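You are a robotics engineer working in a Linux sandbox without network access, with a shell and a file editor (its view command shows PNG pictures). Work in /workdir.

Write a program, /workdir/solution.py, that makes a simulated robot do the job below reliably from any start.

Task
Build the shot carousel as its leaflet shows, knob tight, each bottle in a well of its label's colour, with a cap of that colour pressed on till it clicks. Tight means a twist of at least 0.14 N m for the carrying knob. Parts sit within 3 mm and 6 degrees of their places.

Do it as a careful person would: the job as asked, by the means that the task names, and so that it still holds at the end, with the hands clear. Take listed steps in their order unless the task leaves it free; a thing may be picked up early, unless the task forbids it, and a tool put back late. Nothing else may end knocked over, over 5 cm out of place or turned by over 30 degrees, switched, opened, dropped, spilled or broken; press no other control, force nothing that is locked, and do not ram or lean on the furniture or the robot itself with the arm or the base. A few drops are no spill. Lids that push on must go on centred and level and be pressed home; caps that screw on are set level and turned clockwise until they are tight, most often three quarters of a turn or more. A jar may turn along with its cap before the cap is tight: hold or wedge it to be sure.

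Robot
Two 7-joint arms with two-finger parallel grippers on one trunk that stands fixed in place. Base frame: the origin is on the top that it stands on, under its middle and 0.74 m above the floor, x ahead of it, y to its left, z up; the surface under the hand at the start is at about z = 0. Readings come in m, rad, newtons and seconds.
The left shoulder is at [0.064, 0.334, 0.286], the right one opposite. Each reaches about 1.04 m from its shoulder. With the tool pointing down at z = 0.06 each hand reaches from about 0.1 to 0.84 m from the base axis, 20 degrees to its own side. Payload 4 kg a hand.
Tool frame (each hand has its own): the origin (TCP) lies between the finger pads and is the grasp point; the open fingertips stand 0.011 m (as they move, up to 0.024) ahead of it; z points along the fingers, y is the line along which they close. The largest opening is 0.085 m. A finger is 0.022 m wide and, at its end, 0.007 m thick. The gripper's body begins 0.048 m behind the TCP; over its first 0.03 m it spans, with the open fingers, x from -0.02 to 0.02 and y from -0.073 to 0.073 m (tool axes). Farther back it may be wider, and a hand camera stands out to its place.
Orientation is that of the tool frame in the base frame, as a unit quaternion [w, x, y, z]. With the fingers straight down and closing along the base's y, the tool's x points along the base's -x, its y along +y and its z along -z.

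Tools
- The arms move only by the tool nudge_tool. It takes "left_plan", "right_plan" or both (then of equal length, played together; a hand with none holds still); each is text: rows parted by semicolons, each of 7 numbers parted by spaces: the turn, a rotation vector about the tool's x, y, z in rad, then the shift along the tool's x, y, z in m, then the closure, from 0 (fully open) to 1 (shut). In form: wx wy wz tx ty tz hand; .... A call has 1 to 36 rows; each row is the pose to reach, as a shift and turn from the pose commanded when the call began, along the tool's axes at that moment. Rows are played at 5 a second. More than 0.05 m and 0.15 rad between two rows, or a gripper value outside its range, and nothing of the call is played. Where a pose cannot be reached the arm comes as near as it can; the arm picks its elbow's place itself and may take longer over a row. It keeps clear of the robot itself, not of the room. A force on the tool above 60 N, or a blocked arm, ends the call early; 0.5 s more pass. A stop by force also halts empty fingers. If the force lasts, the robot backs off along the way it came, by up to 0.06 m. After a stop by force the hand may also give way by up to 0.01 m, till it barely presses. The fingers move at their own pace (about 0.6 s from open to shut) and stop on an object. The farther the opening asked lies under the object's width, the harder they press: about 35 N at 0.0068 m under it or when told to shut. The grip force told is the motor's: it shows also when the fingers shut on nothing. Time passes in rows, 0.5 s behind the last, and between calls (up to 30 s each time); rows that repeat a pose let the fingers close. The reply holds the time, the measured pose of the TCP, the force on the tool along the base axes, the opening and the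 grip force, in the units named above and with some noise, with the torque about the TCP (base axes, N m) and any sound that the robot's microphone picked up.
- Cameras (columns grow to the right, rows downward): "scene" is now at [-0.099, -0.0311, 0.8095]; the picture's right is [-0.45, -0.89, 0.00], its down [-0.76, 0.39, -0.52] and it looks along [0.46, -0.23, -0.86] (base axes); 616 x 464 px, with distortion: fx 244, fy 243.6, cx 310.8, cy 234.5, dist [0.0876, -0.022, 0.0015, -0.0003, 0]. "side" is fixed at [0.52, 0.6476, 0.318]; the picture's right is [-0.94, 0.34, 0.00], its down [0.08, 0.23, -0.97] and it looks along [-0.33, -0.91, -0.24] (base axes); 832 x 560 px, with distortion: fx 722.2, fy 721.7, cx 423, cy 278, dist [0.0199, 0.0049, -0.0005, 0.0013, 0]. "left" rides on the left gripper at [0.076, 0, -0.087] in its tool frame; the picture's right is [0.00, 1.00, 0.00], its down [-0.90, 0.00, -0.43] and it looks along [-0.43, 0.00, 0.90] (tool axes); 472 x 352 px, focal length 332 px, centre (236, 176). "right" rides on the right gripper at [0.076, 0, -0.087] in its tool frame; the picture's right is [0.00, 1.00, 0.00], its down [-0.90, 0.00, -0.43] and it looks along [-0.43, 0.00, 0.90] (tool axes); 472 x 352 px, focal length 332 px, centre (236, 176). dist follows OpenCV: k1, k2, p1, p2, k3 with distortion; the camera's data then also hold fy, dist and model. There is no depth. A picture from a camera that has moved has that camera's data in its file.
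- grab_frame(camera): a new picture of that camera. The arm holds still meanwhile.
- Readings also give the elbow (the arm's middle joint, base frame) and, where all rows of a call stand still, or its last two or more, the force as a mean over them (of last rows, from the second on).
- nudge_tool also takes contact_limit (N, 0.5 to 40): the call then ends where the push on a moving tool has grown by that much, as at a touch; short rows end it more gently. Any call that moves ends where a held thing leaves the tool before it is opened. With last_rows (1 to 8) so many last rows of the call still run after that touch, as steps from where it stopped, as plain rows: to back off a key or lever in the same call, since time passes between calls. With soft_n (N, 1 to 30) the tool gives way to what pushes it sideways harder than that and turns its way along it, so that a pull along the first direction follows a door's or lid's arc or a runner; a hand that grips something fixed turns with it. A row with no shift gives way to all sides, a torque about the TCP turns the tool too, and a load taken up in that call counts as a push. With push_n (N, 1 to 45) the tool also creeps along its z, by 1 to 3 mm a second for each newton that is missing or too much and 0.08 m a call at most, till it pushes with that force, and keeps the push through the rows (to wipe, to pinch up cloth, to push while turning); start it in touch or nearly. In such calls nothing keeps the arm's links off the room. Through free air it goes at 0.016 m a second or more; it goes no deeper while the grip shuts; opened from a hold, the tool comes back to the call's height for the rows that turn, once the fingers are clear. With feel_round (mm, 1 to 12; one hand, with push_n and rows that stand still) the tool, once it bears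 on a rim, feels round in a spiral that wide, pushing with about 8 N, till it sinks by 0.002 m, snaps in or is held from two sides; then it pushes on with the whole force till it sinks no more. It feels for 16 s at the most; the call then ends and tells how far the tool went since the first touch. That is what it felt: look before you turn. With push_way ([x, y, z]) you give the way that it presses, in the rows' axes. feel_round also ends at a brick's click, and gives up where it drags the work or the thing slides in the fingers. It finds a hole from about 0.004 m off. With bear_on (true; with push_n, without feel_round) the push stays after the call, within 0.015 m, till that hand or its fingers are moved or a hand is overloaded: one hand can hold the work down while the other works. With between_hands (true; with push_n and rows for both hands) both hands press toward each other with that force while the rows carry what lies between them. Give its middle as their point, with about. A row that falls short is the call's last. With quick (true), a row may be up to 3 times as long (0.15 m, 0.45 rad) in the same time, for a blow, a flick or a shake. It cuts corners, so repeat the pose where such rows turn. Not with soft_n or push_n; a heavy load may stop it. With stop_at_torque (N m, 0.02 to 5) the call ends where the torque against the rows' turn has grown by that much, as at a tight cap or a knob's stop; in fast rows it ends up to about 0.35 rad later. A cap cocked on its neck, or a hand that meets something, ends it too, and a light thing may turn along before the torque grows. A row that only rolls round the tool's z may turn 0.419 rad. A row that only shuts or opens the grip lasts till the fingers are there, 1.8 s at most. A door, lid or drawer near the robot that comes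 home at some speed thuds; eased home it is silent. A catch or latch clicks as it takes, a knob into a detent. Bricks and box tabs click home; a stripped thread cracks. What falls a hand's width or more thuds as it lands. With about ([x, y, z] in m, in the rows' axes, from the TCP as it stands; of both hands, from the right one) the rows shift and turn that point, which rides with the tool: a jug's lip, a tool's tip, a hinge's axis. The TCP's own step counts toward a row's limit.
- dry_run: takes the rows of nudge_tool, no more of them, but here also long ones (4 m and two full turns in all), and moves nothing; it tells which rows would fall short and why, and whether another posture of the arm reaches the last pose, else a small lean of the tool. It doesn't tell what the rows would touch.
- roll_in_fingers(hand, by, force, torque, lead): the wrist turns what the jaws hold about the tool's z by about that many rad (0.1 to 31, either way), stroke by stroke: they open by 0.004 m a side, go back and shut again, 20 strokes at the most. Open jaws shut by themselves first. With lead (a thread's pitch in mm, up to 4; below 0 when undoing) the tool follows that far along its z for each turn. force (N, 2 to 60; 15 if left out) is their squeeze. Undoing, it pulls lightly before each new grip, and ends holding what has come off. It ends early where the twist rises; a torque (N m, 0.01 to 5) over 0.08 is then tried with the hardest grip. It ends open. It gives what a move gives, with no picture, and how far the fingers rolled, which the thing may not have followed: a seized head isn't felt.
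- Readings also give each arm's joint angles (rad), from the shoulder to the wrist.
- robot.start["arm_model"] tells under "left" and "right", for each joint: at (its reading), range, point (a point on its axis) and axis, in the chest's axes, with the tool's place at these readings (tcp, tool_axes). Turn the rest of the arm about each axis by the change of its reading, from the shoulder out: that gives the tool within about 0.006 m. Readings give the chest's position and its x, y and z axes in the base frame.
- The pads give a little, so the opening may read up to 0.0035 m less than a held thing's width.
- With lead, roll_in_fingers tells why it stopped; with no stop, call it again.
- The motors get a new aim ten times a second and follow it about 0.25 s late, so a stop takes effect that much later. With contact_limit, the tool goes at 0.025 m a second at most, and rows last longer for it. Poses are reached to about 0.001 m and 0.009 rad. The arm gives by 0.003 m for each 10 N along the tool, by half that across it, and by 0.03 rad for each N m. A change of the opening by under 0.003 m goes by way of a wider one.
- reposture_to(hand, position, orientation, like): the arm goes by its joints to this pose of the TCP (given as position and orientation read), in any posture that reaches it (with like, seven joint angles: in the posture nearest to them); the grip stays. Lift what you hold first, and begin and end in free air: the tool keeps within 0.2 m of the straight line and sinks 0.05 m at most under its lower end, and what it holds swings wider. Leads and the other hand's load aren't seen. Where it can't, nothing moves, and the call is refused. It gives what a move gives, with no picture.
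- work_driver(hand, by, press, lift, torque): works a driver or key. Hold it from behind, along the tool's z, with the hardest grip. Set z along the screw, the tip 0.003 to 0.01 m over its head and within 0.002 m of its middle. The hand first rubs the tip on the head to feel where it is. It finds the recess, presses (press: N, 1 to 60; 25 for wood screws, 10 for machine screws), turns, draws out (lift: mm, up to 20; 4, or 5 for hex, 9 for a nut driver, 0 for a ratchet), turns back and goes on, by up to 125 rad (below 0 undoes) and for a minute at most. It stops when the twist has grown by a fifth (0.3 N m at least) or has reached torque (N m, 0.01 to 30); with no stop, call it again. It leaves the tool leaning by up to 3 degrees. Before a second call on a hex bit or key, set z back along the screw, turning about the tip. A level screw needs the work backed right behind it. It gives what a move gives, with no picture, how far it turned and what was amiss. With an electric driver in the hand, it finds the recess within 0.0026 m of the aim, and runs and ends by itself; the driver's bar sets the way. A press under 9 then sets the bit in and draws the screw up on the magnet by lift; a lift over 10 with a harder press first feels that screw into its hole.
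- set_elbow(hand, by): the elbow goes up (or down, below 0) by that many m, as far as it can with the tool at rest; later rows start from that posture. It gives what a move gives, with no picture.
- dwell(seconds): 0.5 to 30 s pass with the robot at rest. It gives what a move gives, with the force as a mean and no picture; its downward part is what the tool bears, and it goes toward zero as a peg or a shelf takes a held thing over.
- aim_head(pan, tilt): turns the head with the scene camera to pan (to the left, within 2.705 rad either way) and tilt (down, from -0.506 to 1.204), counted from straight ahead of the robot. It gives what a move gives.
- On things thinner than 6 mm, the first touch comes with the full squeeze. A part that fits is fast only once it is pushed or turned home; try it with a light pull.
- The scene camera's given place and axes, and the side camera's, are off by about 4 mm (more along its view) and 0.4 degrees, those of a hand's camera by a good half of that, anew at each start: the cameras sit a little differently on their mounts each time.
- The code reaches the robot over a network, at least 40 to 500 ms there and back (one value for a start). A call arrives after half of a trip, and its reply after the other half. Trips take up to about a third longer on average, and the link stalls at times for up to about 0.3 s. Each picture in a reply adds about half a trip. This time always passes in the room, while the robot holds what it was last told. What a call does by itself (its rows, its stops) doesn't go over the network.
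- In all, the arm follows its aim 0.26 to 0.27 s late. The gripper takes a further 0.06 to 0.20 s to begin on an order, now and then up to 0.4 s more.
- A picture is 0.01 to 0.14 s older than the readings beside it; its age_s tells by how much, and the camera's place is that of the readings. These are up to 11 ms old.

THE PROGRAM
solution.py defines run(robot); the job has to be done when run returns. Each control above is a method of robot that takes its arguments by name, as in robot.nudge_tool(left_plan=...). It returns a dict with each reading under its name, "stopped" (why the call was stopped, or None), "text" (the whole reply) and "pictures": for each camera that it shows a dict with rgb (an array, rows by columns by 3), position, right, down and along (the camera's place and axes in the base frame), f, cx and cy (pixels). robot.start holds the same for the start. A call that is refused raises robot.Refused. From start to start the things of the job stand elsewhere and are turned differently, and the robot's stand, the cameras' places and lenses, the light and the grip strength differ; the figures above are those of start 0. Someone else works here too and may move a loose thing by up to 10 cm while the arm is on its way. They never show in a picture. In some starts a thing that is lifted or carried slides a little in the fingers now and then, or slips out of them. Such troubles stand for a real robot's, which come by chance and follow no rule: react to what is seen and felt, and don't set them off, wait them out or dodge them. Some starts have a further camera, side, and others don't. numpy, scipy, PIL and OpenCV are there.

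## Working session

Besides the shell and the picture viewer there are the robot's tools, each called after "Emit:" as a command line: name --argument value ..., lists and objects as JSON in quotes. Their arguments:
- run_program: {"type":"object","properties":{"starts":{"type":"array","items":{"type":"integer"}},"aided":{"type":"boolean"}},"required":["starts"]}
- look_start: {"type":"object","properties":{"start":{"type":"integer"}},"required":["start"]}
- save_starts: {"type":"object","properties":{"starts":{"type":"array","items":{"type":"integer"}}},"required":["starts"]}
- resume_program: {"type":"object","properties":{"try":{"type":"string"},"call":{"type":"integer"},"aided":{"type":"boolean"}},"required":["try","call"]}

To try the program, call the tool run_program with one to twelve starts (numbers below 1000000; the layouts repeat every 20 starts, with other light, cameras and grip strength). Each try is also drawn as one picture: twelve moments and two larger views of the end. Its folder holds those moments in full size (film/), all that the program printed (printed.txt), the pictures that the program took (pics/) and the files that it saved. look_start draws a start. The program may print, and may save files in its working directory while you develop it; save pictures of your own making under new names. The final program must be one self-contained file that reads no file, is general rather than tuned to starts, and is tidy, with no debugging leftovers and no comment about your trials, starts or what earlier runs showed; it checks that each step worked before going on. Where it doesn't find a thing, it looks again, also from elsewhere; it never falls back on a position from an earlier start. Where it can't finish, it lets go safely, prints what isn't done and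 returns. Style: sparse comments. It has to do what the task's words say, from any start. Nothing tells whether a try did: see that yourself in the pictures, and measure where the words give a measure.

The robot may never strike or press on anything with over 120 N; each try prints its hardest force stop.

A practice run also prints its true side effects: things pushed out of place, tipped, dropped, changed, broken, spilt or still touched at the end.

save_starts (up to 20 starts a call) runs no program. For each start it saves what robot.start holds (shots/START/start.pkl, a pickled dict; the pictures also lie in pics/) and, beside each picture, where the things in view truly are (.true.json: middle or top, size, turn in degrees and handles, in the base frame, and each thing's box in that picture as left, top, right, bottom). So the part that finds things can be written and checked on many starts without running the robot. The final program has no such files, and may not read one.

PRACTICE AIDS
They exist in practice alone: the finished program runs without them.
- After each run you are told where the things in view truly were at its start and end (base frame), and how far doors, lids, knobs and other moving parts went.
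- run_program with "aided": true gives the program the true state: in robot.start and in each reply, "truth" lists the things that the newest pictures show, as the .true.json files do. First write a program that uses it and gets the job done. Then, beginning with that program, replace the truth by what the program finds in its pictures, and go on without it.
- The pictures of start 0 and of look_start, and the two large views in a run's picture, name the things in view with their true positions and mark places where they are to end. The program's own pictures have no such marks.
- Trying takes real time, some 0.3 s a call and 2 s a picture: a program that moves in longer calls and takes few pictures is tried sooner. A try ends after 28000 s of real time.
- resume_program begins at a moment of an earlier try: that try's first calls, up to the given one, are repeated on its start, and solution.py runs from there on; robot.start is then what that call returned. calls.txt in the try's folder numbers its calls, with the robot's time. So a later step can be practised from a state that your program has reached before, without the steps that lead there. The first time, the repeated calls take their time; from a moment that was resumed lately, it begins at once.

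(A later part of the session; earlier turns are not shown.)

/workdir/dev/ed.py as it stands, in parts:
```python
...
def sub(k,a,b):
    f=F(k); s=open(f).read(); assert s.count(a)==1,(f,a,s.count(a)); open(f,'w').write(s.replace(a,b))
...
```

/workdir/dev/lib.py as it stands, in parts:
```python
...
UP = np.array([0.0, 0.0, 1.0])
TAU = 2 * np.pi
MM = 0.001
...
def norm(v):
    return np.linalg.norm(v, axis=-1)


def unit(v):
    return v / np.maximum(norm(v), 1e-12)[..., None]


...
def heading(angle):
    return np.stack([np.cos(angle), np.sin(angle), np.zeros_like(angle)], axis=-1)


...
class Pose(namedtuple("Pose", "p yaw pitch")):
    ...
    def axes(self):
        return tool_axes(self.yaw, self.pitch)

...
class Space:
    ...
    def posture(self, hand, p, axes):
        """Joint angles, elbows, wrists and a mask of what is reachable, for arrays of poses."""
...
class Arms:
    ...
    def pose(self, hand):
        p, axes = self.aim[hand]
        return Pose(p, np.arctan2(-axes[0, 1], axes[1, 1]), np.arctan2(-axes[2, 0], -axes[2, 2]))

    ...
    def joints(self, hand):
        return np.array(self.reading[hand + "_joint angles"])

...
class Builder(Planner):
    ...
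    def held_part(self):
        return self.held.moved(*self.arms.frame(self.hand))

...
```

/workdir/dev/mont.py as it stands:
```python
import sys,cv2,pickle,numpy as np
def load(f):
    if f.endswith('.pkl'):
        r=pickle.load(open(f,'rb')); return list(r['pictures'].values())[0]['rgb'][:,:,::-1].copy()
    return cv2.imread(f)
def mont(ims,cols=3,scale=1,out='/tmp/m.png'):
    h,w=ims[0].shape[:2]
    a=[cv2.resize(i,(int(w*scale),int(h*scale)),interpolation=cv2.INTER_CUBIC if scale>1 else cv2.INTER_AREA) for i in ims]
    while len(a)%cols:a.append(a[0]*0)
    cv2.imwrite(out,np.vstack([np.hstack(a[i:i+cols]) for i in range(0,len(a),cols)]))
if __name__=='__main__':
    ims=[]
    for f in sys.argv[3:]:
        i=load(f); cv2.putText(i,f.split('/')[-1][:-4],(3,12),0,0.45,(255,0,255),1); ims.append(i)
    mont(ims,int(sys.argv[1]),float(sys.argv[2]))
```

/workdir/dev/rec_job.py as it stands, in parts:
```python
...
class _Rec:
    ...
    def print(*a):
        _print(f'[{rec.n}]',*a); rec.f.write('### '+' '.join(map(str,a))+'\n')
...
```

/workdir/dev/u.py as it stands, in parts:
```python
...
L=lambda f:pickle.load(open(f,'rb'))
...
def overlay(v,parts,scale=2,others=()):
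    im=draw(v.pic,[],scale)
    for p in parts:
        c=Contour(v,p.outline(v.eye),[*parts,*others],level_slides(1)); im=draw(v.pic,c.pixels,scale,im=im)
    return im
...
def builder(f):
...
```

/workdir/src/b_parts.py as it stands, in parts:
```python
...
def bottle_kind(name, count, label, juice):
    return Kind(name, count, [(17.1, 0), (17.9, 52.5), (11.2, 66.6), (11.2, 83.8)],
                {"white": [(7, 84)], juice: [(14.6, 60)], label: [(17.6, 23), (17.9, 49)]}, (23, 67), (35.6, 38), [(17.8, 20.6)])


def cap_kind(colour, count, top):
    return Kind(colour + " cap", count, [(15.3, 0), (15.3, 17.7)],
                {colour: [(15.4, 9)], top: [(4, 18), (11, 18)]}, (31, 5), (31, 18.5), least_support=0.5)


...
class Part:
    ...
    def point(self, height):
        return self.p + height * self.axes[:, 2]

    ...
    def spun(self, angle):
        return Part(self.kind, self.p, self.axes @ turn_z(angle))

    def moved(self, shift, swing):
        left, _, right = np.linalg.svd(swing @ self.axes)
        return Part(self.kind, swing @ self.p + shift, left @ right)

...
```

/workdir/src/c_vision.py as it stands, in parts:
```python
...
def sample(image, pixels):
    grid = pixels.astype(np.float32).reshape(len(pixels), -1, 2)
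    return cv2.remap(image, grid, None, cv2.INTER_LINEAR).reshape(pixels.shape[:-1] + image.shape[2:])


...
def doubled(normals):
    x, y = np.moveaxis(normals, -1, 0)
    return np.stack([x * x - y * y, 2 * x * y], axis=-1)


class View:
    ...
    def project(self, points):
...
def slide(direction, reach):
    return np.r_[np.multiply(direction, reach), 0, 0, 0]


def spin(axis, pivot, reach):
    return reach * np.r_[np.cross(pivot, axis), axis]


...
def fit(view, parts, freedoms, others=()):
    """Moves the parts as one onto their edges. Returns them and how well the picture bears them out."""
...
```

View /workdir/start0/pics/000_scene.png

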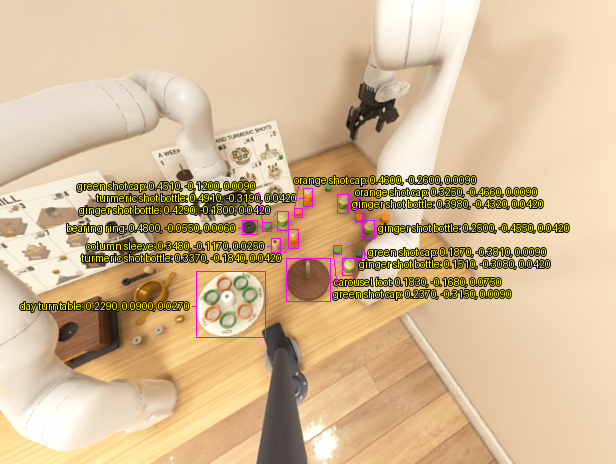

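```bash
cd /workdir; ls runs | tr '\n' ' '; ls runs/015_start20 | head -30; for s in 20 21 22 23 24 25 26 27 28 29; do echo "== $s"; cat runs/015_start$s/printed.txt | cut -c1-160; done
```

```text
002_start1 003_start2 004_start2 005_start2 006_start2 007_start2 008_start15 009_start1 009_start15 010_start1 010_start15 011_start1 012_start0 012_start1 012_start15 013_start12 013_start14 013_start16 013_start18 013_start3 013_start5 013_start8 014_start1 014_start2 015_start20 015_start21 015_start22 015_start23 015_start24 015_start25 015_start26 015_start27 015_start28 015_start29 calls.txt
film
film.png
g0003.pkl
g0008.pkl
g0012.pkl
g0016.pkl
g0020.pkl
g0024.pkl
g0028.pkl
g0032.pkl
g0037.pkl
g0041.pkl
g0045.pkl
g0049.pkl
g0054.pkl
g0058.pkl
g0062.pkl
g0066.pkl
g0070.pkl
g0074.pkl
g0080.pkl
g0084.pkl
g0088.pkl
g0092.pkl
g0099.pkl
g0103.pkl
g0107.pkl
g0114.pkl
g0121.pkl
== 20
[95] Trying again: the bearing ring is not in the fingers.
[189] Trying again: the ginger bottle is not in the fingers.
[220] Trying again: the right hand was stopped on its way: stopped in row 10 (right hand): the held thing left the tool; the commanded pose is now the measured 
[220] Trying again: the ginger bottle is not in the fingers.
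[391] Trying again: no loose ginger bottle was found.
[510] Trying again: no loose ginger bottle was found.
[552] Trying again: the carousel was not found.
[594] Trying again: the carousel was not found.
[636] Stopping: the carousel was not found.
[638] Not done: 2 x ginger bottle not in place; 3 x turmeric bottle not in place; 4 x green cap not in place; 3 x orange cap not in place.
real 1236 cpu 80
== 21
[27] Stopping: the right hand finds no way to its parking place.
[49] While getting clear: the right hand finds no way to its parking place.
[49] Not done: 1 x turntable not in place; 4 x ginger bottle not in place; 3 x turmeric bottle not in place; 1 x sleeve not in place; 1 x knob not in place; 1 x
real 34 cpu 2
== 22
[29] Stopping: the right hand finds no way to its parking place.
[53] While getting clear: the right hand finds no way to its parking place.
[53] Not done: 1 x turntable not in place; 4 x ginger bottle not in place; 3 x turmeric bottle not in place; 1 x sleeve not in place; 1 x knob not in place; 1 x
real 47 cpu 1
== 23
[81] Trying again: the bearing ring is not in the fingers.
[92] Trying again: the bearing ring is not in the fingers.
[310] Trying again: the ginger bottle does not go down to its place.
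[565] Trying again: the carousel is not where it was.
[620] Trying again: the carousel was not found.
[666] Trying again: the carousel was not found.
[712] Trying again: the carousel was not found.
[759] Stopping: the carousel was not found.
[761] Not done: 2 x orange cap not in place.
real 1933 cpu 69
== 24
[61] Stopping: the right hand finds no way to its parking place.
[61] While getting clear: the right hand finds no way to its parking place.
[61] Not done: 1 x turntable not in place; 4 x ginger bottle not in place; 3 x turmeric bottle not in place; 1 x sleeve not in place; 1 x knob not in place; 1 x
real 98 cpu 8
== 25
[29] Stopping: the right hand finds no way to its parking place.
[53] While getting clear: the right hand finds no way to its parking place.
[53] Not done: 1 x turntable not in place; 4 x ginger bottle not in place; 3 x turmeric bottle not in place; 1 x sleeve not in place; 1 x knob not in place; 1 x
real 41 cpu 2
== 26
[438] Trying again: the turmeric bottle is not where it was.
[574] Trying again: no loose turmeric bottle was found.
[621] Trying again: the carousel was not found.
[667] Trying again: the carousel was not found.
[715] Stopping: the carousel was not found.
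[717] Not done: 1 x turmeric bottle not in place; 4 x green cap not in place; 3 x orange cap not in place.
real 1411 cpu 65
== 27
[217] Trying again: there is no way to the ginger bottle.
[317] Trying again: there is no way to carry the turmeric bottle.
[447] Trying again: the carousel is not where it was.
[504] Trying again: the carousel was not found.
[550] Trying again: the carousel was not found.
[597] Trying again: the carousel was not found.
[643] Stopping: the carousel was not found.
[645] Not done: 1 x green cap not in place; 3 x orange cap not in place; knob not tight.
real 1503 cpu 59
== 28
[117] Trying again: the fingers did not close on the turntable.
[158] Trying again: the turntable does not go down to its place.
[424] Trying again: the right hand was stopped on its way: stopped in row 8 (right hand): the held thing left the tool; the commanded pose is now the measured o
[424] Trying again: the turmeric bottle is not in the fingers.
[559] Trying again: no loose turmeric bottle was found.
[603] Trying again: the carousel was not found.
[649] Stopping: the carousel was not found.
[651] Not done: 1 x turmeric bottle not in place; 4 x green cap not in place; 3 x orange cap not in place.
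real 1573 cpu 60
== 29
[61] Stopping: the right hand finds no way to its parking place.
[61] While getting clear: the right hand finds no way to its parking place.
[61] Not done: 1 x turntable not in place; 4 x ginger bottle not in place; 3 x turmeric bottle not in place; 1 x sleeve not in place; 1 x knob not in place; 1 x
real 96 cpu 9
```

```bash
cd /workdir; cat dev/ed.py dev/py dev/build.sh dev/t_plan.py dev/t_survey.py dev/kin.py; cat > /tmp/b.py <<'E'
from u import *
s=L('shots/0/start.pkl'); print(np.round(s['arm_model']['left']['range'],2))
for n in range(20,30):
    out=[]
    for f in sorted(glob.glob(f'runs/015_start{n}/g*.pkl')):
        b=builder(f); h=b.hand if out else 'right'
        q=b.arms.pose(h); j,e,_,ok=b.space.posture(h,q.p[None],q.axes[None])
        if not out: print(n,b.arms.joints(h),j[0].round(2),ok,b.arms.joints('left'))
        out.append(f"{h[0]}{norm(np.array(b.arms.reading[h+'_elbow'])-e[0])*100:.0f}")
    print(' '.join(out[:90]))
E
dev/py /tmp/b.py
```

```text
import glob
def F(k): return glob.glob(f'/workdir/src/{k}_*.py')[0]
def sub(k,a,b):
    f=F(k); s=open(f).read(); assert s.count(a)==1,(f,a,s.count(a)); open(f,'w').write(s.replace(a,b))
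def between(k,a,z,b):
    f=F(k); s=open(f).read(); assert s.count(a)==1,(f,a,s.count(a)); i=s.index(a); j=s.index(z,i+1) if z else len(s); open(f,'w').write(s[:i]+b+s[j:])
#!/bin/bash
cd /workdir; export OMP_NUM_THREADS=1 OPENBLAS_NUM_THREADS=1; cat src/[a-y]_*.py > dev/lib.py; PYTHONPATH=$PYTHONPATH:/workdir/dev python3 "$@"
#!/bin/bash
cd /workdir; cat src/[a-y]_*.py > dev/lib.py; cat dev/lib.py $1 > solution.py
from u import *
from multiprocessing import Pool
FULL={int(d.split('start')[1]):f for d,f in L('/workdir/dev/rec.pkl')[1].items()}; K={k.name:k for k in KINDS}
class R: pass
def one(s):
    r=R(); r.start=L(f'/workdir/shots/{s}/start.pkl'); b=Builder(r); t0=time.time()
    for h in HANDS: b.arms.aim[h]=(b.parking[h].p,b.parking[h].axes)
    b.space.room=find_room([View(r.start['pictures']['scene'])])
    T=json.load(open(glob.glob(f'/workdir/shots/{s}/**/*scene.true.json',recursive=True)[0])); T=truth_parts(T['things'] if isinstance(T,dict) else T)
    if s in FULL: T=[Part(K[k],p) for k,p in FULL[s]]
    w=b.world; w.loose={p:1 for p in T}; b.space.room.left=w.found(TURNTABLE)[0].p[1]+0.136; w.mount(w.found(FOOT)[0]); out=f'{s}:'
    def aside(parts,nw=()):
        g,spot=b.plan_aside(parts,nw); del w.loose[g.part]; w.loose[spot]=1; b.hand=g.hand; return f' [aside {g.hand[0]}{g.pose.pitch} {g.part.p[:2].round(2)}->{spot.p[:2].round(2)}]'
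    for kind in [*STACK,*BOTTLE.values(),*CAP.values()]:
        out+=' '+kind.name[:2].upper()
        while w.found(kind):
          try:
            if kind is TURNTABLE:
                for p in [p for p in w.loose if p.kind is not kind and norm(p.p-w.built[0].p)<kind.radius+p.kind.radius+0.008]: out+=aside([p])
            g=b.plan_direct(w.found(kind))
            if not g: out+=aside(w.found(kind),list(b.ways_in(kind))[:1]); g=b.plan_direct(w.found(kind))
            b.hand=g.hand; del w.loose[g.part]; w.mount(b.best_of(g.hand,w.places(kind),g.pose.pitch,RELEASE_SLACK).part); out+=f' {g.hand[0]}{g.pose.pitch or ""}'
          except Exception as e: out+=f' FAIL {e} {w.found(kind)[0].p}'; del w.loose[w.found(kind)[0]]
    return out+f' {time.time()-t0:.0f}s'
if __name__=='__main__':
    for o in Pool(2).imap(one,map(int,sys.argv[1:]) if sys.argv[1:] else range(20)): print(o)
from u import *
from multiprocessing import Pool
FULL=L('/workdir/dev/rec.pkl')[1]
def one(d):
    cv2.setNumThreads(1); t=time.time()
    sc=[View(r['pictures']['scene']) for r in map(L,sorted(glob.glob(d+'/g00[12].pkl')))]
    w=World(find_room(sc)); vs=[hv(r) for r in handpk(d)]; out=''
    for i,v in enumerate(vs):
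        w.update(v)
        for p,n in w.loose.items():
            true=any(k==p.kind.name and norm(q-p.p)<0.008 for k,q in FULL[d])
            if true and n<=0 or not true and n>0 and not hasattr(p,'told'): out+=f'\n   view {i} {"missed" if true else "false"} {p.kind.name} {p.p[:2].round(3)} {n}'; p.told=1
        if i==8: out+='\n   after survey missing '+str([(k,q[:2].round(3)) for k,q in FULL[d] if not any(k==p.kind.name and norm(q-p.p)<0.008 for p in w.loose)])
    t1=time.time(); m,sh=find_mounts(vs,list(w.loose))
    return f"{d[-11:]} {(t1-t)/len(vs):.2f}s/view, ba {time.time()-t1:.1f}s {(m['right']*1000).round(1)}"+out
if __name__=='__main__':
    for o in Pool(2).imap(one,sorted(FULL)): print(o)
import numpy as np,pickle
from scipy.spatial.transform import Rotation as Rot
class Kin:
    def __init__(s,m):
        s.at=np.array(m['at']); s.pt=np.array(m['point'])+[0,0,.2859]; s.ax=np.array(m['axis']); s.ax/=np.linalg.norm(s.ax,axis=1)[:,None]
        s.tcp=np.array(m['tcp'])+[0,0,.2859]; s.R=np.array(m['tool_axes']).T; s.rng=np.array(m['range']); s.q=s.at.copy()
    def fk(s,q):
        Rs=Rot.from_rotvec(s.ax*(q-s.at)[:,None]).as_matrix(); R=np.eye(3); t=np.zeros(3); P=[];A=[]
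        for i in range(7):
            P.append(R@s.pt[i]+t); A.append(R@s.ax[i]); t=t+R@(s.pt[i]-Rs[i]@s.pt[i]); R=R@Rs[i]
        return R@s.tcp+t,R@s.R,np.array(P),np.array(A)
    def ik(s,q,p,R):
        for it in range(25):
            a,Ra,P,A=s.fk(q); e=np.r_[p-a,Rot.from_matrix(R@Ra.T).as_rotvec()]
            if np.abs(e).max()<2e-4: break
            J=np.vstack([np.cross(A,a-P).T,A.T]); d=J.T@np.linalg.solve(J@J.T+1e-4*np.eye(6),e)
            q=np.clip(q+d*min(1,0.2/np.abs(d).max()),*s.rng.T)
        return q,np.linalg.norm(e[:3])+0.1*np.linalg.norm(e[3:])
[[-3.05  3.05]
 [-2.2   2.2 ]
 [-3.05  3.05]
 [ 0.03  2.53]
 [-3.05  3.05]
 [-2.04  2.04]
 [-3.05  3.05]]
20 [-0.374  0.387  0.361  1.552 -0.141  1.229 -2.384] [-0.62  0.38  0.    1.54 -0.    1.22 -2.52] [ True] [ 0.929  0.442  0.103  1.384 -0.045  1.318  2.318]
r4 r1 r1 r1 r0 r3 r5 r7 r0 r0 r2 r8 r1 r2 r3 r1 r3 r6 l2 l9 l17 l13 l0 l0 l2 l1 l1 l0 l0 l0 l3 l0 l1 l7 l0 l7 r1 r3 r2 r0 r1 r1 r3 r2 r6 l3 l6 l5 l6 l7 r2 r3 r1 r4 r6 r1 r4 r0 r7 r5 r5 r5 r1 r1 r1 r1 r1 r1 r7 r6 r7 r0 r1 r1 r0 r2 r1 r1 r2 r2 r0 r4 r6 r0 r4 r0 r7 r4 r5 r5
21 [-1.888 -0.215 -1.847  1.731 -0.213  1.354 -3.058] [0.23 0.07 0.   1.76 0.   1.32 2.91] [False] [ 0.435  0.187 -0.271  1.531  0.051  1.431  2.435]
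r9
22 [ 0.651  0.283  0.778  1.775 -0.215  1.171 -2.951] [0.05 0.24 0.   1.75 0.   1.15 3.09] [False] [ 0.463  0.628 -0.133  1.054  0.079  1.463  2.562]
r6
23 [-0.496  0.147 -0.852  1.702  0.113  1.342  2.765] [0.25 0.08 0.   1.72 0.   1.33 2.89] [False] [ 0.466  0.618 -0.126  0.941  0.073  1.585  2.573]
r4 r1 l1 l1 l1 r1 r1 r0 r2 r1 r1 r3 r9 r19 l5 l0 l3 l5 l1 l2 l5 l2 l2 l5 l5 l6 l1 l4 l2 l1 l4 l5 l5 l0 l1 l6 l6 l6 l2 l7 l7 l7 l8 l14 l14 l15 l15 l6 l7 r4 r6 r7 r7 r6 r5 r0 r4 r0 r4 r4 r2 r5 r6 r2 r5 r5 r1 r11 r11 r1 r8 r8 r5 r10 r10 l11 l5 l5 l5 l1 l1 l12 l9 l8 l3 l3 l7 l4 l5 l4
24 [ 0.101  0.318 -0.454  1.621  0.147  1.237  2.559] [0.44 0.28 0.   1.63 0.   1.23 2.7 ] [ True] [ 0.126  0.262 -0.367  1.611  0.096  1.288  2.634]
r5 r0 l2 l0 l7 r18 r1 r0 r2 r1 r1 r3 r10 r18
25 [ 0.515  0.421  0.709  1.552 -0.281  1.272 -2.906] [0.04 0.37 0.   1.53 0.   1.23 3.11] [False] [ 0.433  0.3   -0.07   1.471  0.021  1.37   2.637]
r8
26 [-1.175 -0.154 -0.946  2.061 -0.136  1.175 -2.855] [-0.06 -0.1  -0.    2.08  0.    1.16 -3.08] [False] [ 0.862  0.428 -0.014  1.199  0.005  1.517  2.267]
r6 r1 l3 l1 l2 r1 r1 r2 r6 r0 r7 r1 r5 r11 l7 l3 l1 l3 l9 l9 l8 l12 r11 r17 r18 r18 r17 r17 r10 r17 r17 r5 r10 r8 r8 r15 r10 r10 r8 r11 r11 l11 l4 l4 l9 l5 l5 r19 r10 r10 r1 l1 l1 l7 r1 r1 r2 r6 r0 r7 l2 l2 l1 r1 r0 r0 r1 r0 r1 l1 l2 l2 r6 r4 r5 r4 l3 l0 l1 r1 r1 r2 r6 r0 r7 l3 l2 l2 r1 r0
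27 [ 0.187  0.195  0.742  1.679 -0.136  1.319 -2.56 ] [-0.42  0.17  0.    1.66 -0.    1.31 -2.72] [ True] [ 0.461  0.691 -0.274  0.897  0.173  1.571  2.468]
r4 r0 l3 l3 l5 r0 r0 r5 r1 r1 r4 l5 l5 l12 l6 l1 r2 r4 r10 r12 r13 r13 r14 r11 r12 r6 r2 r2 r2 r3 r1 r48 r37 r39 r39 r0 r5 r1 r0 r1 r23 r24 r15 r20 r18 r30 r38 r38 r37 r27 r29 r29 r19 r19 r21 r10 r11 r24 r12 r13 l8 l7 l7 l0 l0 l0 l1 r2 r8 r1 r5 l4 l1 l1 r0 r1 r4 r0 r1 r4 r7 l1 l2 l3 r1 r1 r4 r1 r1 r4
28 [-0.302  0.37  -0.696  1.477  0.237  1.379  2.737] [0.18 0.29 0.   1.49 0.   1.35 2.96] [False] [ 0.419  0.297 -0.089  1.443  0.026  1.403  2.632]
r8 r1 l1 l1 l1 r1 r0 r2 r3 r1 r1 r2 r8 r15 l7 l2 l2 l1 l9 l9 r20 r2 r12 r0 r1 r5 r0 r0 r0 r1 r2 r2 r3 r3 r5 r15 r17 r4 r21 r11 r15 r17 r15 r18 r14 r15 r14 r5 r20 r15 r16 r4 r7 r8 r8 r2 r7 r8 r6 r5 r4 r8 r5 r5 r13 r7 r7 r1 r7 r6 r3 r8 r0 r1 l4 l1 l5 r1 r1 r2 r3 r1 r1 l6 l5 l6 r3 r5 r5 r3
29 [-0.298  0.188 -0.702  1.726  0.127  1.274  2.71 ] [0.3  0.13 0.   1.74 0.   1.27 2.85] [False] [ 0.19   0.291 -0.337  1.569  0.099  1.299  2.601]
r5 r1 l1 l0 l5 r19 r1 r0 r2 r1 r0 r3 r11 r20
```

```bash
cd /workdir; cat > /tmp/b.py <<'E'
from u import *
import collections
D=collections.defaultdict(list)
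for f in sorted(glob.glob('runs/01[45]_start*/g*.pkl')):
    s=L(f)['state']
    if s['held']: D[s['held'][0]].append(f)
pickle.dump(dict(D),open('/tmp/held.pkl','wb'))
print({k:len(v) for k,v in D.items()})
ims=[]
for k,idx in (('green cap',[0,4,6]),('orange cap',[0]),('ginger bottle',[0,8]),('turmeric bottle',[2,3])):
    for i in idx:
        b=builder(D[k][i]); print(D[k][i]); ims.append(overlay(b.view,[],4)[520:1120,700:1180])
mont(ims,4)
E
dev/py /tmp/b.py
```

```text
{'bearing ring': 8, 'ginger bottle': 31, 'turntable': 14, 'sleeve': 10, 'knob': 11, 'turmeric bottle': 22, 'green cap': 12, 'orange cap': 7}
runs/015_start23/g0429.pkl
runs/015_start23/g0510.pkl
runs/015_start27/g0380.pkl
runs/015_start23/g0533.pkl
runs/014_start1/g0108.pkl
runs/015_start23/g0248.pkl
runs/014_start2/g0313.pkl
runs/014_start2/g0318.pkl
```

View /tmp/m.png

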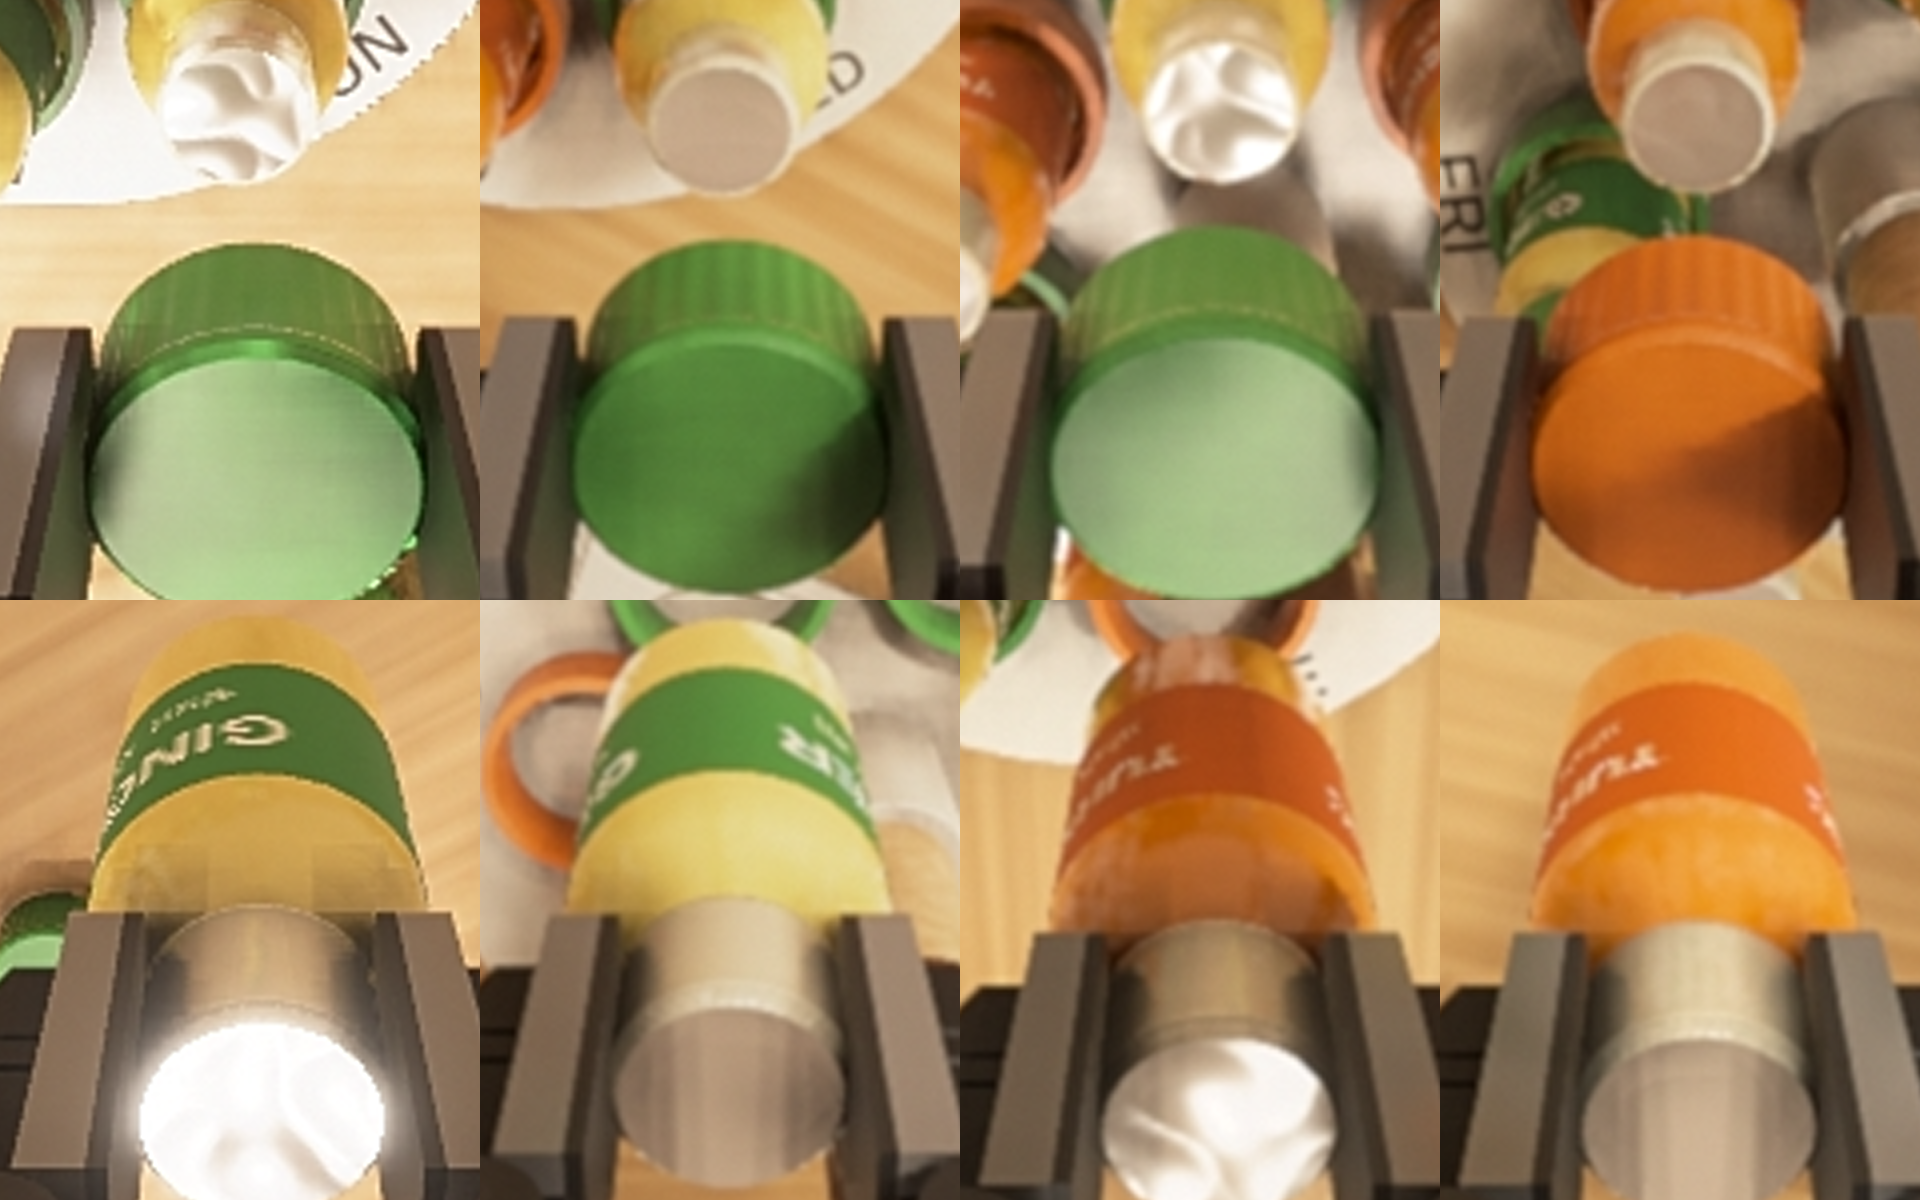

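Emit:
save_starts --starts '[900,901,902,903,904,905,906,907,908,909,910,911,912,913,914,915,916,917,918,919]'

```text
shots/900: start.pkl, pics/000_scene.true.json, pics/000_right.true.json, pics/000_left.true.json, pics/000_side.true.json
shots/901: start.pkl, pics/000_scene.true.json, pics/000_right.true.json, pics/000_left.true.json, pics/000_side.true.json
shots/902: start.pkl, pics/000_scene.true.json, pics/000_right.true.json, pics/000_left.true.json, pics/000_side.true.json
shots/903: start.pkl, pics/000_scene.true.json, pics/000_right.true.json, pics/000_left.true.json, pics/000_side.true.json
shots/904: start.pkl, pics/000_scene.true.json, pics/000_right.true.json, pics/000_left.true.json, pics/000_side.true.json
shots/905: start.pkl, pics/000_scene.true.json, pics/000_right.true.json, pics/000_left.true.json, pics/000_side.true.json
shots/906: start.pkl, pics/000_scene.true.json, pics/000_right.true.json, pics/000_left.true.json, pics/000_side.true.json
shots/907: start.pkl, pics/000_scene.true.json, pics/000_right.true.json, pics/000_left.true.json, pics/000_side.true.json
shots/908: start.pkl, pics/000_scene.true.json, pics/000_right.true.json, pics/000_left.true.json, pics/000_side.true.json
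shots/909: start.pkl, pics/000_scene.true.json, pics/000_right.true.json, pics/000_left.true.json, pics/000_side.true.json
shots/910: start.pkl, pics/000_scene.true.json, pics/000_right.true.json, pics/000_left.true.json, pics/000_side.true.json
shots/911: start.pkl, pics/000_scene.true.json, pics/000_right.true.json, pics/000_left.true.json, pics/000_side.true.json
shots/912: start.pkl, pics/000_scene.true.json, pics/000_right.true.json, pics/000_left.true.json, pics/000_side.true.json
shots/913: start.pkl, pics/000_scene.true.json, pics/000_right.true.json, pics/000_left.true.json, pics/000_side.true.json
shots/914: start.pkl, pics/000_scene.true.json, pics/000_right.true.json, pics/000_left.true.json, pics/000_side.true.json
shots/915: start.pkl, pics/000_scene.true.json, pics/000_right.true.json, pics/000_left.true.json, pics/000_side.true.json
shots/916: start.pkl, pics/000_scene.true.json, pics/000_right.true.json, pics/000_left.true.json, pics/000_side.true.json
shots/917: start.pkl, pics/000_scene.true.json, pics/000_right.true.json, pics/000_left.true.json, pics/000_side.true.json
shots/918: start.pkl, pics/000_scene.true.json, pics/000_right.true.json, pics/000_left.true.json, pics/000_side.true.json
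shots/919: start.pkl, pics/000_scene.true.json, pics/000_right.true.json, pics/000_left.true.json, pics/000_side.true.json
```

```bash
cd /workdir; cat > /tmp/b.py <<'E'
from u import *
D=L('/tmp/held.pkl')
ims=[]
for names,rr,zz in ((('green cap','orange cap'),(12,18),(-3,21)),(('ginger bottle','turmeric bottle'),(8,14),(62,88)),(('ginger bottle','turmeric bottle'),(15,21),(-4,24)),(('ginger bottle','turmeric bottle'),(15,21),(44,60))):
    R=np.arange(*rr,.1); Z=np.arange(*zz,.1); A=[]
    for f in sum((D[n] for n in names),[]):
        b=builder(f); v=b.view; q=b.held_part(); ax=v.tool[1]
        if 'hover' not in L(f)['state']['where']: continue
        (q,),s=fit(v,[q],[slide(ax[:,0],.7*MM),slide(ax[:,1],.7*MM)])
        if s<.5: continue
        ang=np.linspace(0,TAU,72,endpoint=False); out=heading(ang)@q.axes.T; tan=heading(ang+TAU/4)@q.axes.T
        P=q.p+R[:,None,None,None]*MM*out+Z[None,:,None,None]*MM*q.axes[:,2]
        u=v.project(P); n=unit(v.project(P+1e-4*tan)-u)[...,::-1]*[1,-1]
        e=(sample(v.edges,u)*doubled(n)).sum(-1)
        near=out@ax[:,0]>.25
        top=Z>q.kind.height/MM-1.5
        A.append(np.where(top[None],e.mean(-1),e[...,near].mean(-1)))
    A=np.mean(A,0) if A else 0; 
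    i,j=np.nonzero((A==cv2.dilate(A,np.ones((15,15))))&(A>.4)); print(names,[(round(R[a],1).item(),round(Z[c],1).item(),round(A[a,c],2).item()) for a,c in zip(i,j)])
E
dev/py /tmp/b.py
```

```text
('green cap', 'orange cap') [(14.3, 14.6, 0.59), (14.4, 18.7, 0.66), (15.1, -0.1, 0.8), (15.4, 17.4, 0.62)]
('ginger bottle', 'turmeric bottle') [(8.3, 62.0, 0.46), (10.2, 84.7, 0.59), (11.3, 67.1, 0.51)]
('ginger bottle', 'turmeric bottle') [(17.6, 1.4, 0.59), (17.9, 21.2, 0.79)]
('ginger bottle', 'turmeric bottle') [(18.0, 53.1, 0.78), (18.2, 46.2, 0.46)]
```

```bash
cd /workdir
PYTHONPATH=dev python3 - <<'E'
from ed import *
sub('b','[(15.3, 0), (15.3, 17.7)]','[(15.4, 0), (15.4, 16.3), (14.5, 18)]')
sub('b','{colour: [(15.4, 9)], top: [(4, 18), (11, 18)]}','{colour: [(15.5, 9)], top: [(4, 18.3), (11, 18.3)]}')
sub('b','(11.2, 66.6), (11.2, 83.8)]','(11.2, 66.6), (11.2, 82.5), (10.3, 83.9)]')
sub('b','"white": [(7, 84)]','"white": [(7, 84.2)]')
E
cat > /tmp/a.py <<'E'
from u import *
from multiprocessing import Pool
def find_slide(view, part):
    p, axes = view.tool
    pivot = p + 0.015 * axes[:, 2]
    ray = unit(pivot - view.eye)
    across = np.cross(axes[:, 1], ray)
    (still,), support = fit(view, [part], [slide(across, 0.7 * MM), slide(axes[:, 1], MM), slide(ray, MM)])
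    best = still, support + 0.04
    for depth in (0, 0.004, 0.008, 0.012):
        seed = still.moved(-depth * UP, np.eye(3))
        (seed,), s = fit(view, [seed], [slide(across, 0.005), spin(axes[:, 1], pivot, 0.2), slide(ray, 0.002)])
        (seed,), s = fit(view, [seed], [slide(across, 0.001), spin(axes[:, 1], pivot, 0.03), slide(ray, 0.002), slide(axes[:, 1], .7*MM)])
        best = max(best, (seed, s), key=lambda r: r[1])
    return best,support,best[0] is still
def one(f):
    b=builder(f); view=b.view; t0=time.time()
    part, (p, axes) = b.held_part(), view.tool
    (q,s),s0,still=find_slide(view,part)
    g=part.kind.grip_height+.008; d=(q.point(g)-part.point(g))@axes*1000
    return f'{f[9:-4]} {part.kind.name[:8]:8} {s0:.2f} {"" if still else "SLID"} {s:.2f} {d.round(1)} {(q.axes[:,2]-part.axes[:,2])@axes[:,0]:.3f} {L(f)["state"]["where"].split()[1][:8]}',cv2.resize(overlay(view,[q],3)[330:930,460:960],(300,360),interpolation=cv2.INTER_AREA),still and s0>=.45
R=[r for r in Pool(2).map(one,sum(L('/tmp/held.pkl').values(),[])) if r]
import collections
S=collections.defaultdict(list)
for r in R:
    if r[2]: S[r[0].split()[1]].append(r[0].split('[')[0].split()[-2])
    else: print(r[0]); cv2.putText(r[1],r[0][5:14],(2,14),0,.5,(255,0,0),1)
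for k in S: print(k,sorted(S[k]))
mont([r[1] for r in R if 'turnt' not in r[0] and not r[2]][:24],6)
E
dev/py /tmp/a.py
```

```text
start23/g0288 ginger b 0.42 SLID 0.58 [-0.8  0.9  4.4] 0.009 hover/lo
start23/g0297 ginger b 0.38 SLID 0.51 [-0.8  0.8  4.7] -0.005 insert/l
start23/g0301 ginger b 0.47 SLID 0.53 [-0.8  1.2  3.7] -0.020 insert/l
start23/g0305 ginger b 0.45 SLID 0.51 [-1.1  1.2  2.7] -0.021 insert/l
start23/g0309 ginger b 0.47 SLID 0.51 [-0.8  0.7  1.7] -0.021 insert/l
start23/g0316 ginger b 0.37 SLID 0.63 [-1.  -0.4  3.5] 0.033 recover/
start27/g0257 ginger b 0.31 SLID 0.54 [-1.3 -0.7 -2.1] 0.004 hover/lo
start28/g0370 ginger b 0.40 SLID 0.58 [ 2.2 -0.4 -0.3] -0.007 hover/lo
start2/g0109 turntabl 0.44  0.48 [-0.6 -0.4  1.3] -0.000 hover/lo
start23/g0164 turntabl 0.29  0.33 [0.  0.5 0.3] 0.000 hover/lo
start23/g0168 turntabl 0.28  0.32 [-0.   0.4 -0.1] 0.000 insert/l
start26/g0134 turntabl 0.43  0.47 [-0.6 -1.3  0.1] -0.000 hover/lo
start28/g0140 turntabl 0.16 SLID 0.21 [-0.   0.1  8.2] -0.020 hover/lo
start28/g0145 turntabl 0.26 SLID 0.32 [-1.3  0.8  1.5] 0.032 insert/l
start28/g0149 turntabl 0.05  0.09 [-0.9 -0.1  1. ] 0.000 insert/l
start28/g0153 turntabl 0.05  0.09 [-0.3 -0.2  0.6] -0.000 insert/l
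start28/g0157 turntabl 0.06  0.10 [-0.2  0.7 -0.1] 0.000 insert/l
start28/g0164 turntabl 0.04  0.08 [ 0.1 -0.1  0.2] -0.000 recover/
start28/g0235 turntabl 0.44  0.48 [-0.9 -0.5  0.1] 0.000 hover/lo
start28/g0240 turntabl 0.39  0.43 [-0.4 -0.2 -0.1] 0.000 insert/l
start27/g0138 sleeve   0.40 SLID 0.53 [-3.4 -1.   1.2] -0.014 hover/lo
start27/g0146 sleeve   0.39 SLID 0.50 [-3.7 -1.3  1.2] -0.017 insert/l
start28/g0258 sleeve   0.22 SLID 0.47 [0.1 0.  9.6] 0.016 hover/lo
start28/g0265 sleeve   0.43  0.47 [ 0.  -0.2  0.1] -0.000 insert/l
start2/g0147 knob     0.39  0.43 [-0.4 -0.4  1.2] -0.000 hover/lo
start2/g0151 knob     0.41  0.45 [-0.4 -0.3  1.4] 0.000 insert/l
start20/g0167 knob     0.44  0.48 [ 0.1 -0.1  0.8] 0.000 hover/lo
start23/g0148 knob     0.45  0.49 [-0.1  0.8  0.3] 0.000 move_asi
start23/g0217 knob     0.40  0.44 [0.5 0.7 0.4] 0.000 hover/lo
start23/g0225 knob     0.42  0.46 [ 0.3  0.7 -0.1] -0.000 insert/l
start26/g0171 knob     0.42  0.46 [ 1.5 -1.2  0.3] -0.000 hover/lo
start26/g0178 knob     0.44  0.48 [ 1.1 -1.2  0.2] -0.000 insert/l
start27/g0163 knob     0.44  0.48 [-0.1  0.7  0.6] -0.000 hover/lo
start28/g0286 knob     0.43  0.47 [ 0.1 -0.4  0.7] -0.000 hover/lo
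start28/g0290 knob     0.42  0.46 [-0.4 -0.4  0.3] -0.000 insert/l
start23/g0390 turmeric 0.32 SLID 0.51 [-0.9  0.7 -3. ] 0.002 hover/lo
start27/g0447 green ca 0.44 SLID 0.63 [-1.3  0.1 -1.1] -0.009 hover/lo
start23/g0539 orange c 0.42  0.46 [-0.7  0.6 -0.9] -0.000 insert/l
start23/g0565 orange c 0.20 SLID 0.55 [-1.4  0.4 -2. ] -0.009 hover/lo
start23/g0570 orange c 0.34 SLID 0.55 [ 2.6 -0.5 -0.7] 0.044 recover/
start28/g0219 orange c 0.23 SLID 0.60 [-2.1  0.9 -0.4] -0.009 move_asi
bearing ['0.56', '0.57', '0.60', '0.60', '0.61', '0.61', '0.62', '0.63']
ginger ['0.46', '0.48', '0.49', '0.51', '0.53', '0.53', '0.53', '0.54', '0.54', '0.55', '0.55', '0.55', '0.56', '0.56', '0.56', '0.57', '0.57', '0.58', '0.58', '0.58', '0.59', '0.60', '0.60']
turntabl ['0.45', '0.48']
sleeve ['0.45', '0.50', '0.51', '0.53', '0.54', '0.61']
turmeric ['0.46', '0.51', '0.53', '0.53', '0.53', '0.54', '0.54', '0.54', '0.54', '0.55', '0.56', '0.56', '0.57', '0.57', '0.57', '0.58', '0.58', '0.58', '0.59', '0.59', '0.60']
green ['0.57', '0.57', '0.57', '0.59', '0.60', '0.61', '0.62', '0.63', '0.63', '0.64', '0.64']
orange ['0.52', '0.57', '0.58']
```

```bash
cd /workdir; dev/lg 015_start28 128 146 170; cat > /tmp/b.py <<'E'
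from u import *
ims=[]
for f in ('runs/015_start28/g0140.pkl','runs/015_start23/g0164.pkl'):
    b=builder(f); v=b.view; part=b.held_part(); p,axes=v.tool; pivot=p+.015*axes[:,2]
    ims.append(overlay(v,[part],2))
    best=[]
    for sp in np.arange(-3,4)*TAU/49:
      for d in (0,.005,.01):
        (q,),s=fit(v,[part.spun(sp).moved(-d*UP,np.eye(3))],[slide(axes[:,0],.004),slide(axes[:,2],.003),spin(part.axes[:,2],pivot,.07),spin(axes[:,1],pivot,.1)])
        (q,),s=fit(v,[q],[slide(axes[:,0],.001),slide(axes[:,1],.001),slide(axes[:,2],.002),spin(part.axes[:,2],pivot,.02),spin(axes[:,1],pivot,.03),spin(axes[:,0],pivot,.03)])
        best.append((s,sp,d,q))
    s,sp,d,q=max(best,key=lambda r:r[0]); print(s,sp,d,(q.point(.04)-part.point(.04))@axes*1000,Rotation.from_matrix(q.axes@part.axes.T).as_rotvec()@axes)
    ims.append(overlay(v,[q],2))
mont(ims,2)
E
dev/py /tmp/b.py
```

```text
129 pick/travel t253 r [212.2, 315.9, 144.4] F[-0.2, 0.5, -0.1] Tz0.03 w50.4  
131 pick/picture PIC held=None
132 pick/move t261 r [211.8, 315.7, 54.5] F[0.0, -0.4, -0.3] Tz-0.02 w50.4  
133 pick/settle/move t262 r [212.3, 314.5, 53.4] F[-0.2, 0.3, -0.9] Tz-0.02 w50.4  
134 pick/settle/move t263 r [210.8, 315.0, 55.0] F[-0.2, 0.2, -0.5] Tz-0.02 w50.4  
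135 pick/grip t265 r [210.9, 315.0, 55.1] F[0.0, 0.3, 0.2] Tz0.03 w33.2  
136 pick/move t267 r [211.7, 315.4, 164.4] F[-0.2, -0.3, -2.8] Tz0.0 w32.1  
138 hover/carry/travel t273 r [339.9, 49.7, 240.0] F[0.4, 0.9, -4.1] Tz0.0 w32.1  
140 hover/look_at_held/picture PIC held=('turntable', [-0.0, 0.0, 55.1], 0.001)
141 insert t276 r [339.6, 49.9, 211.5] F[0.0, 0.3, 1.0] Tz-0.02 w32.1  
142 insert/settle/move t277 r [339.3, 49.8, 210.1] F[-0.1, 0.2, 1.3] Tz-0.04 w32.1  
143 insert/lower/move t279 r [339.0, 49.5, 204.0] F[0.3, 0.9, -2.7] Tz-0.02 w32.1  STOP4: touch
145 insert/look_at_held/picture PIC held=('turntable', [-0.0, 0.0, 55.1], 0.001)
146 insert/press t290 r [324.9, 52.0, 148.0] F[-3.3, 0.0, 1.5] Tz-0.11 w32.1  
0.2176516882418511 0.0 0 [-0.1529 -0.0715  0.9477] [-0.0021  0.0058  0.032 ]
0.4528515011975549 -0.1282282715750936 0.005 [0.107  0.5627 0.6449] [ 0.0018 -0.004   0.0765]
```

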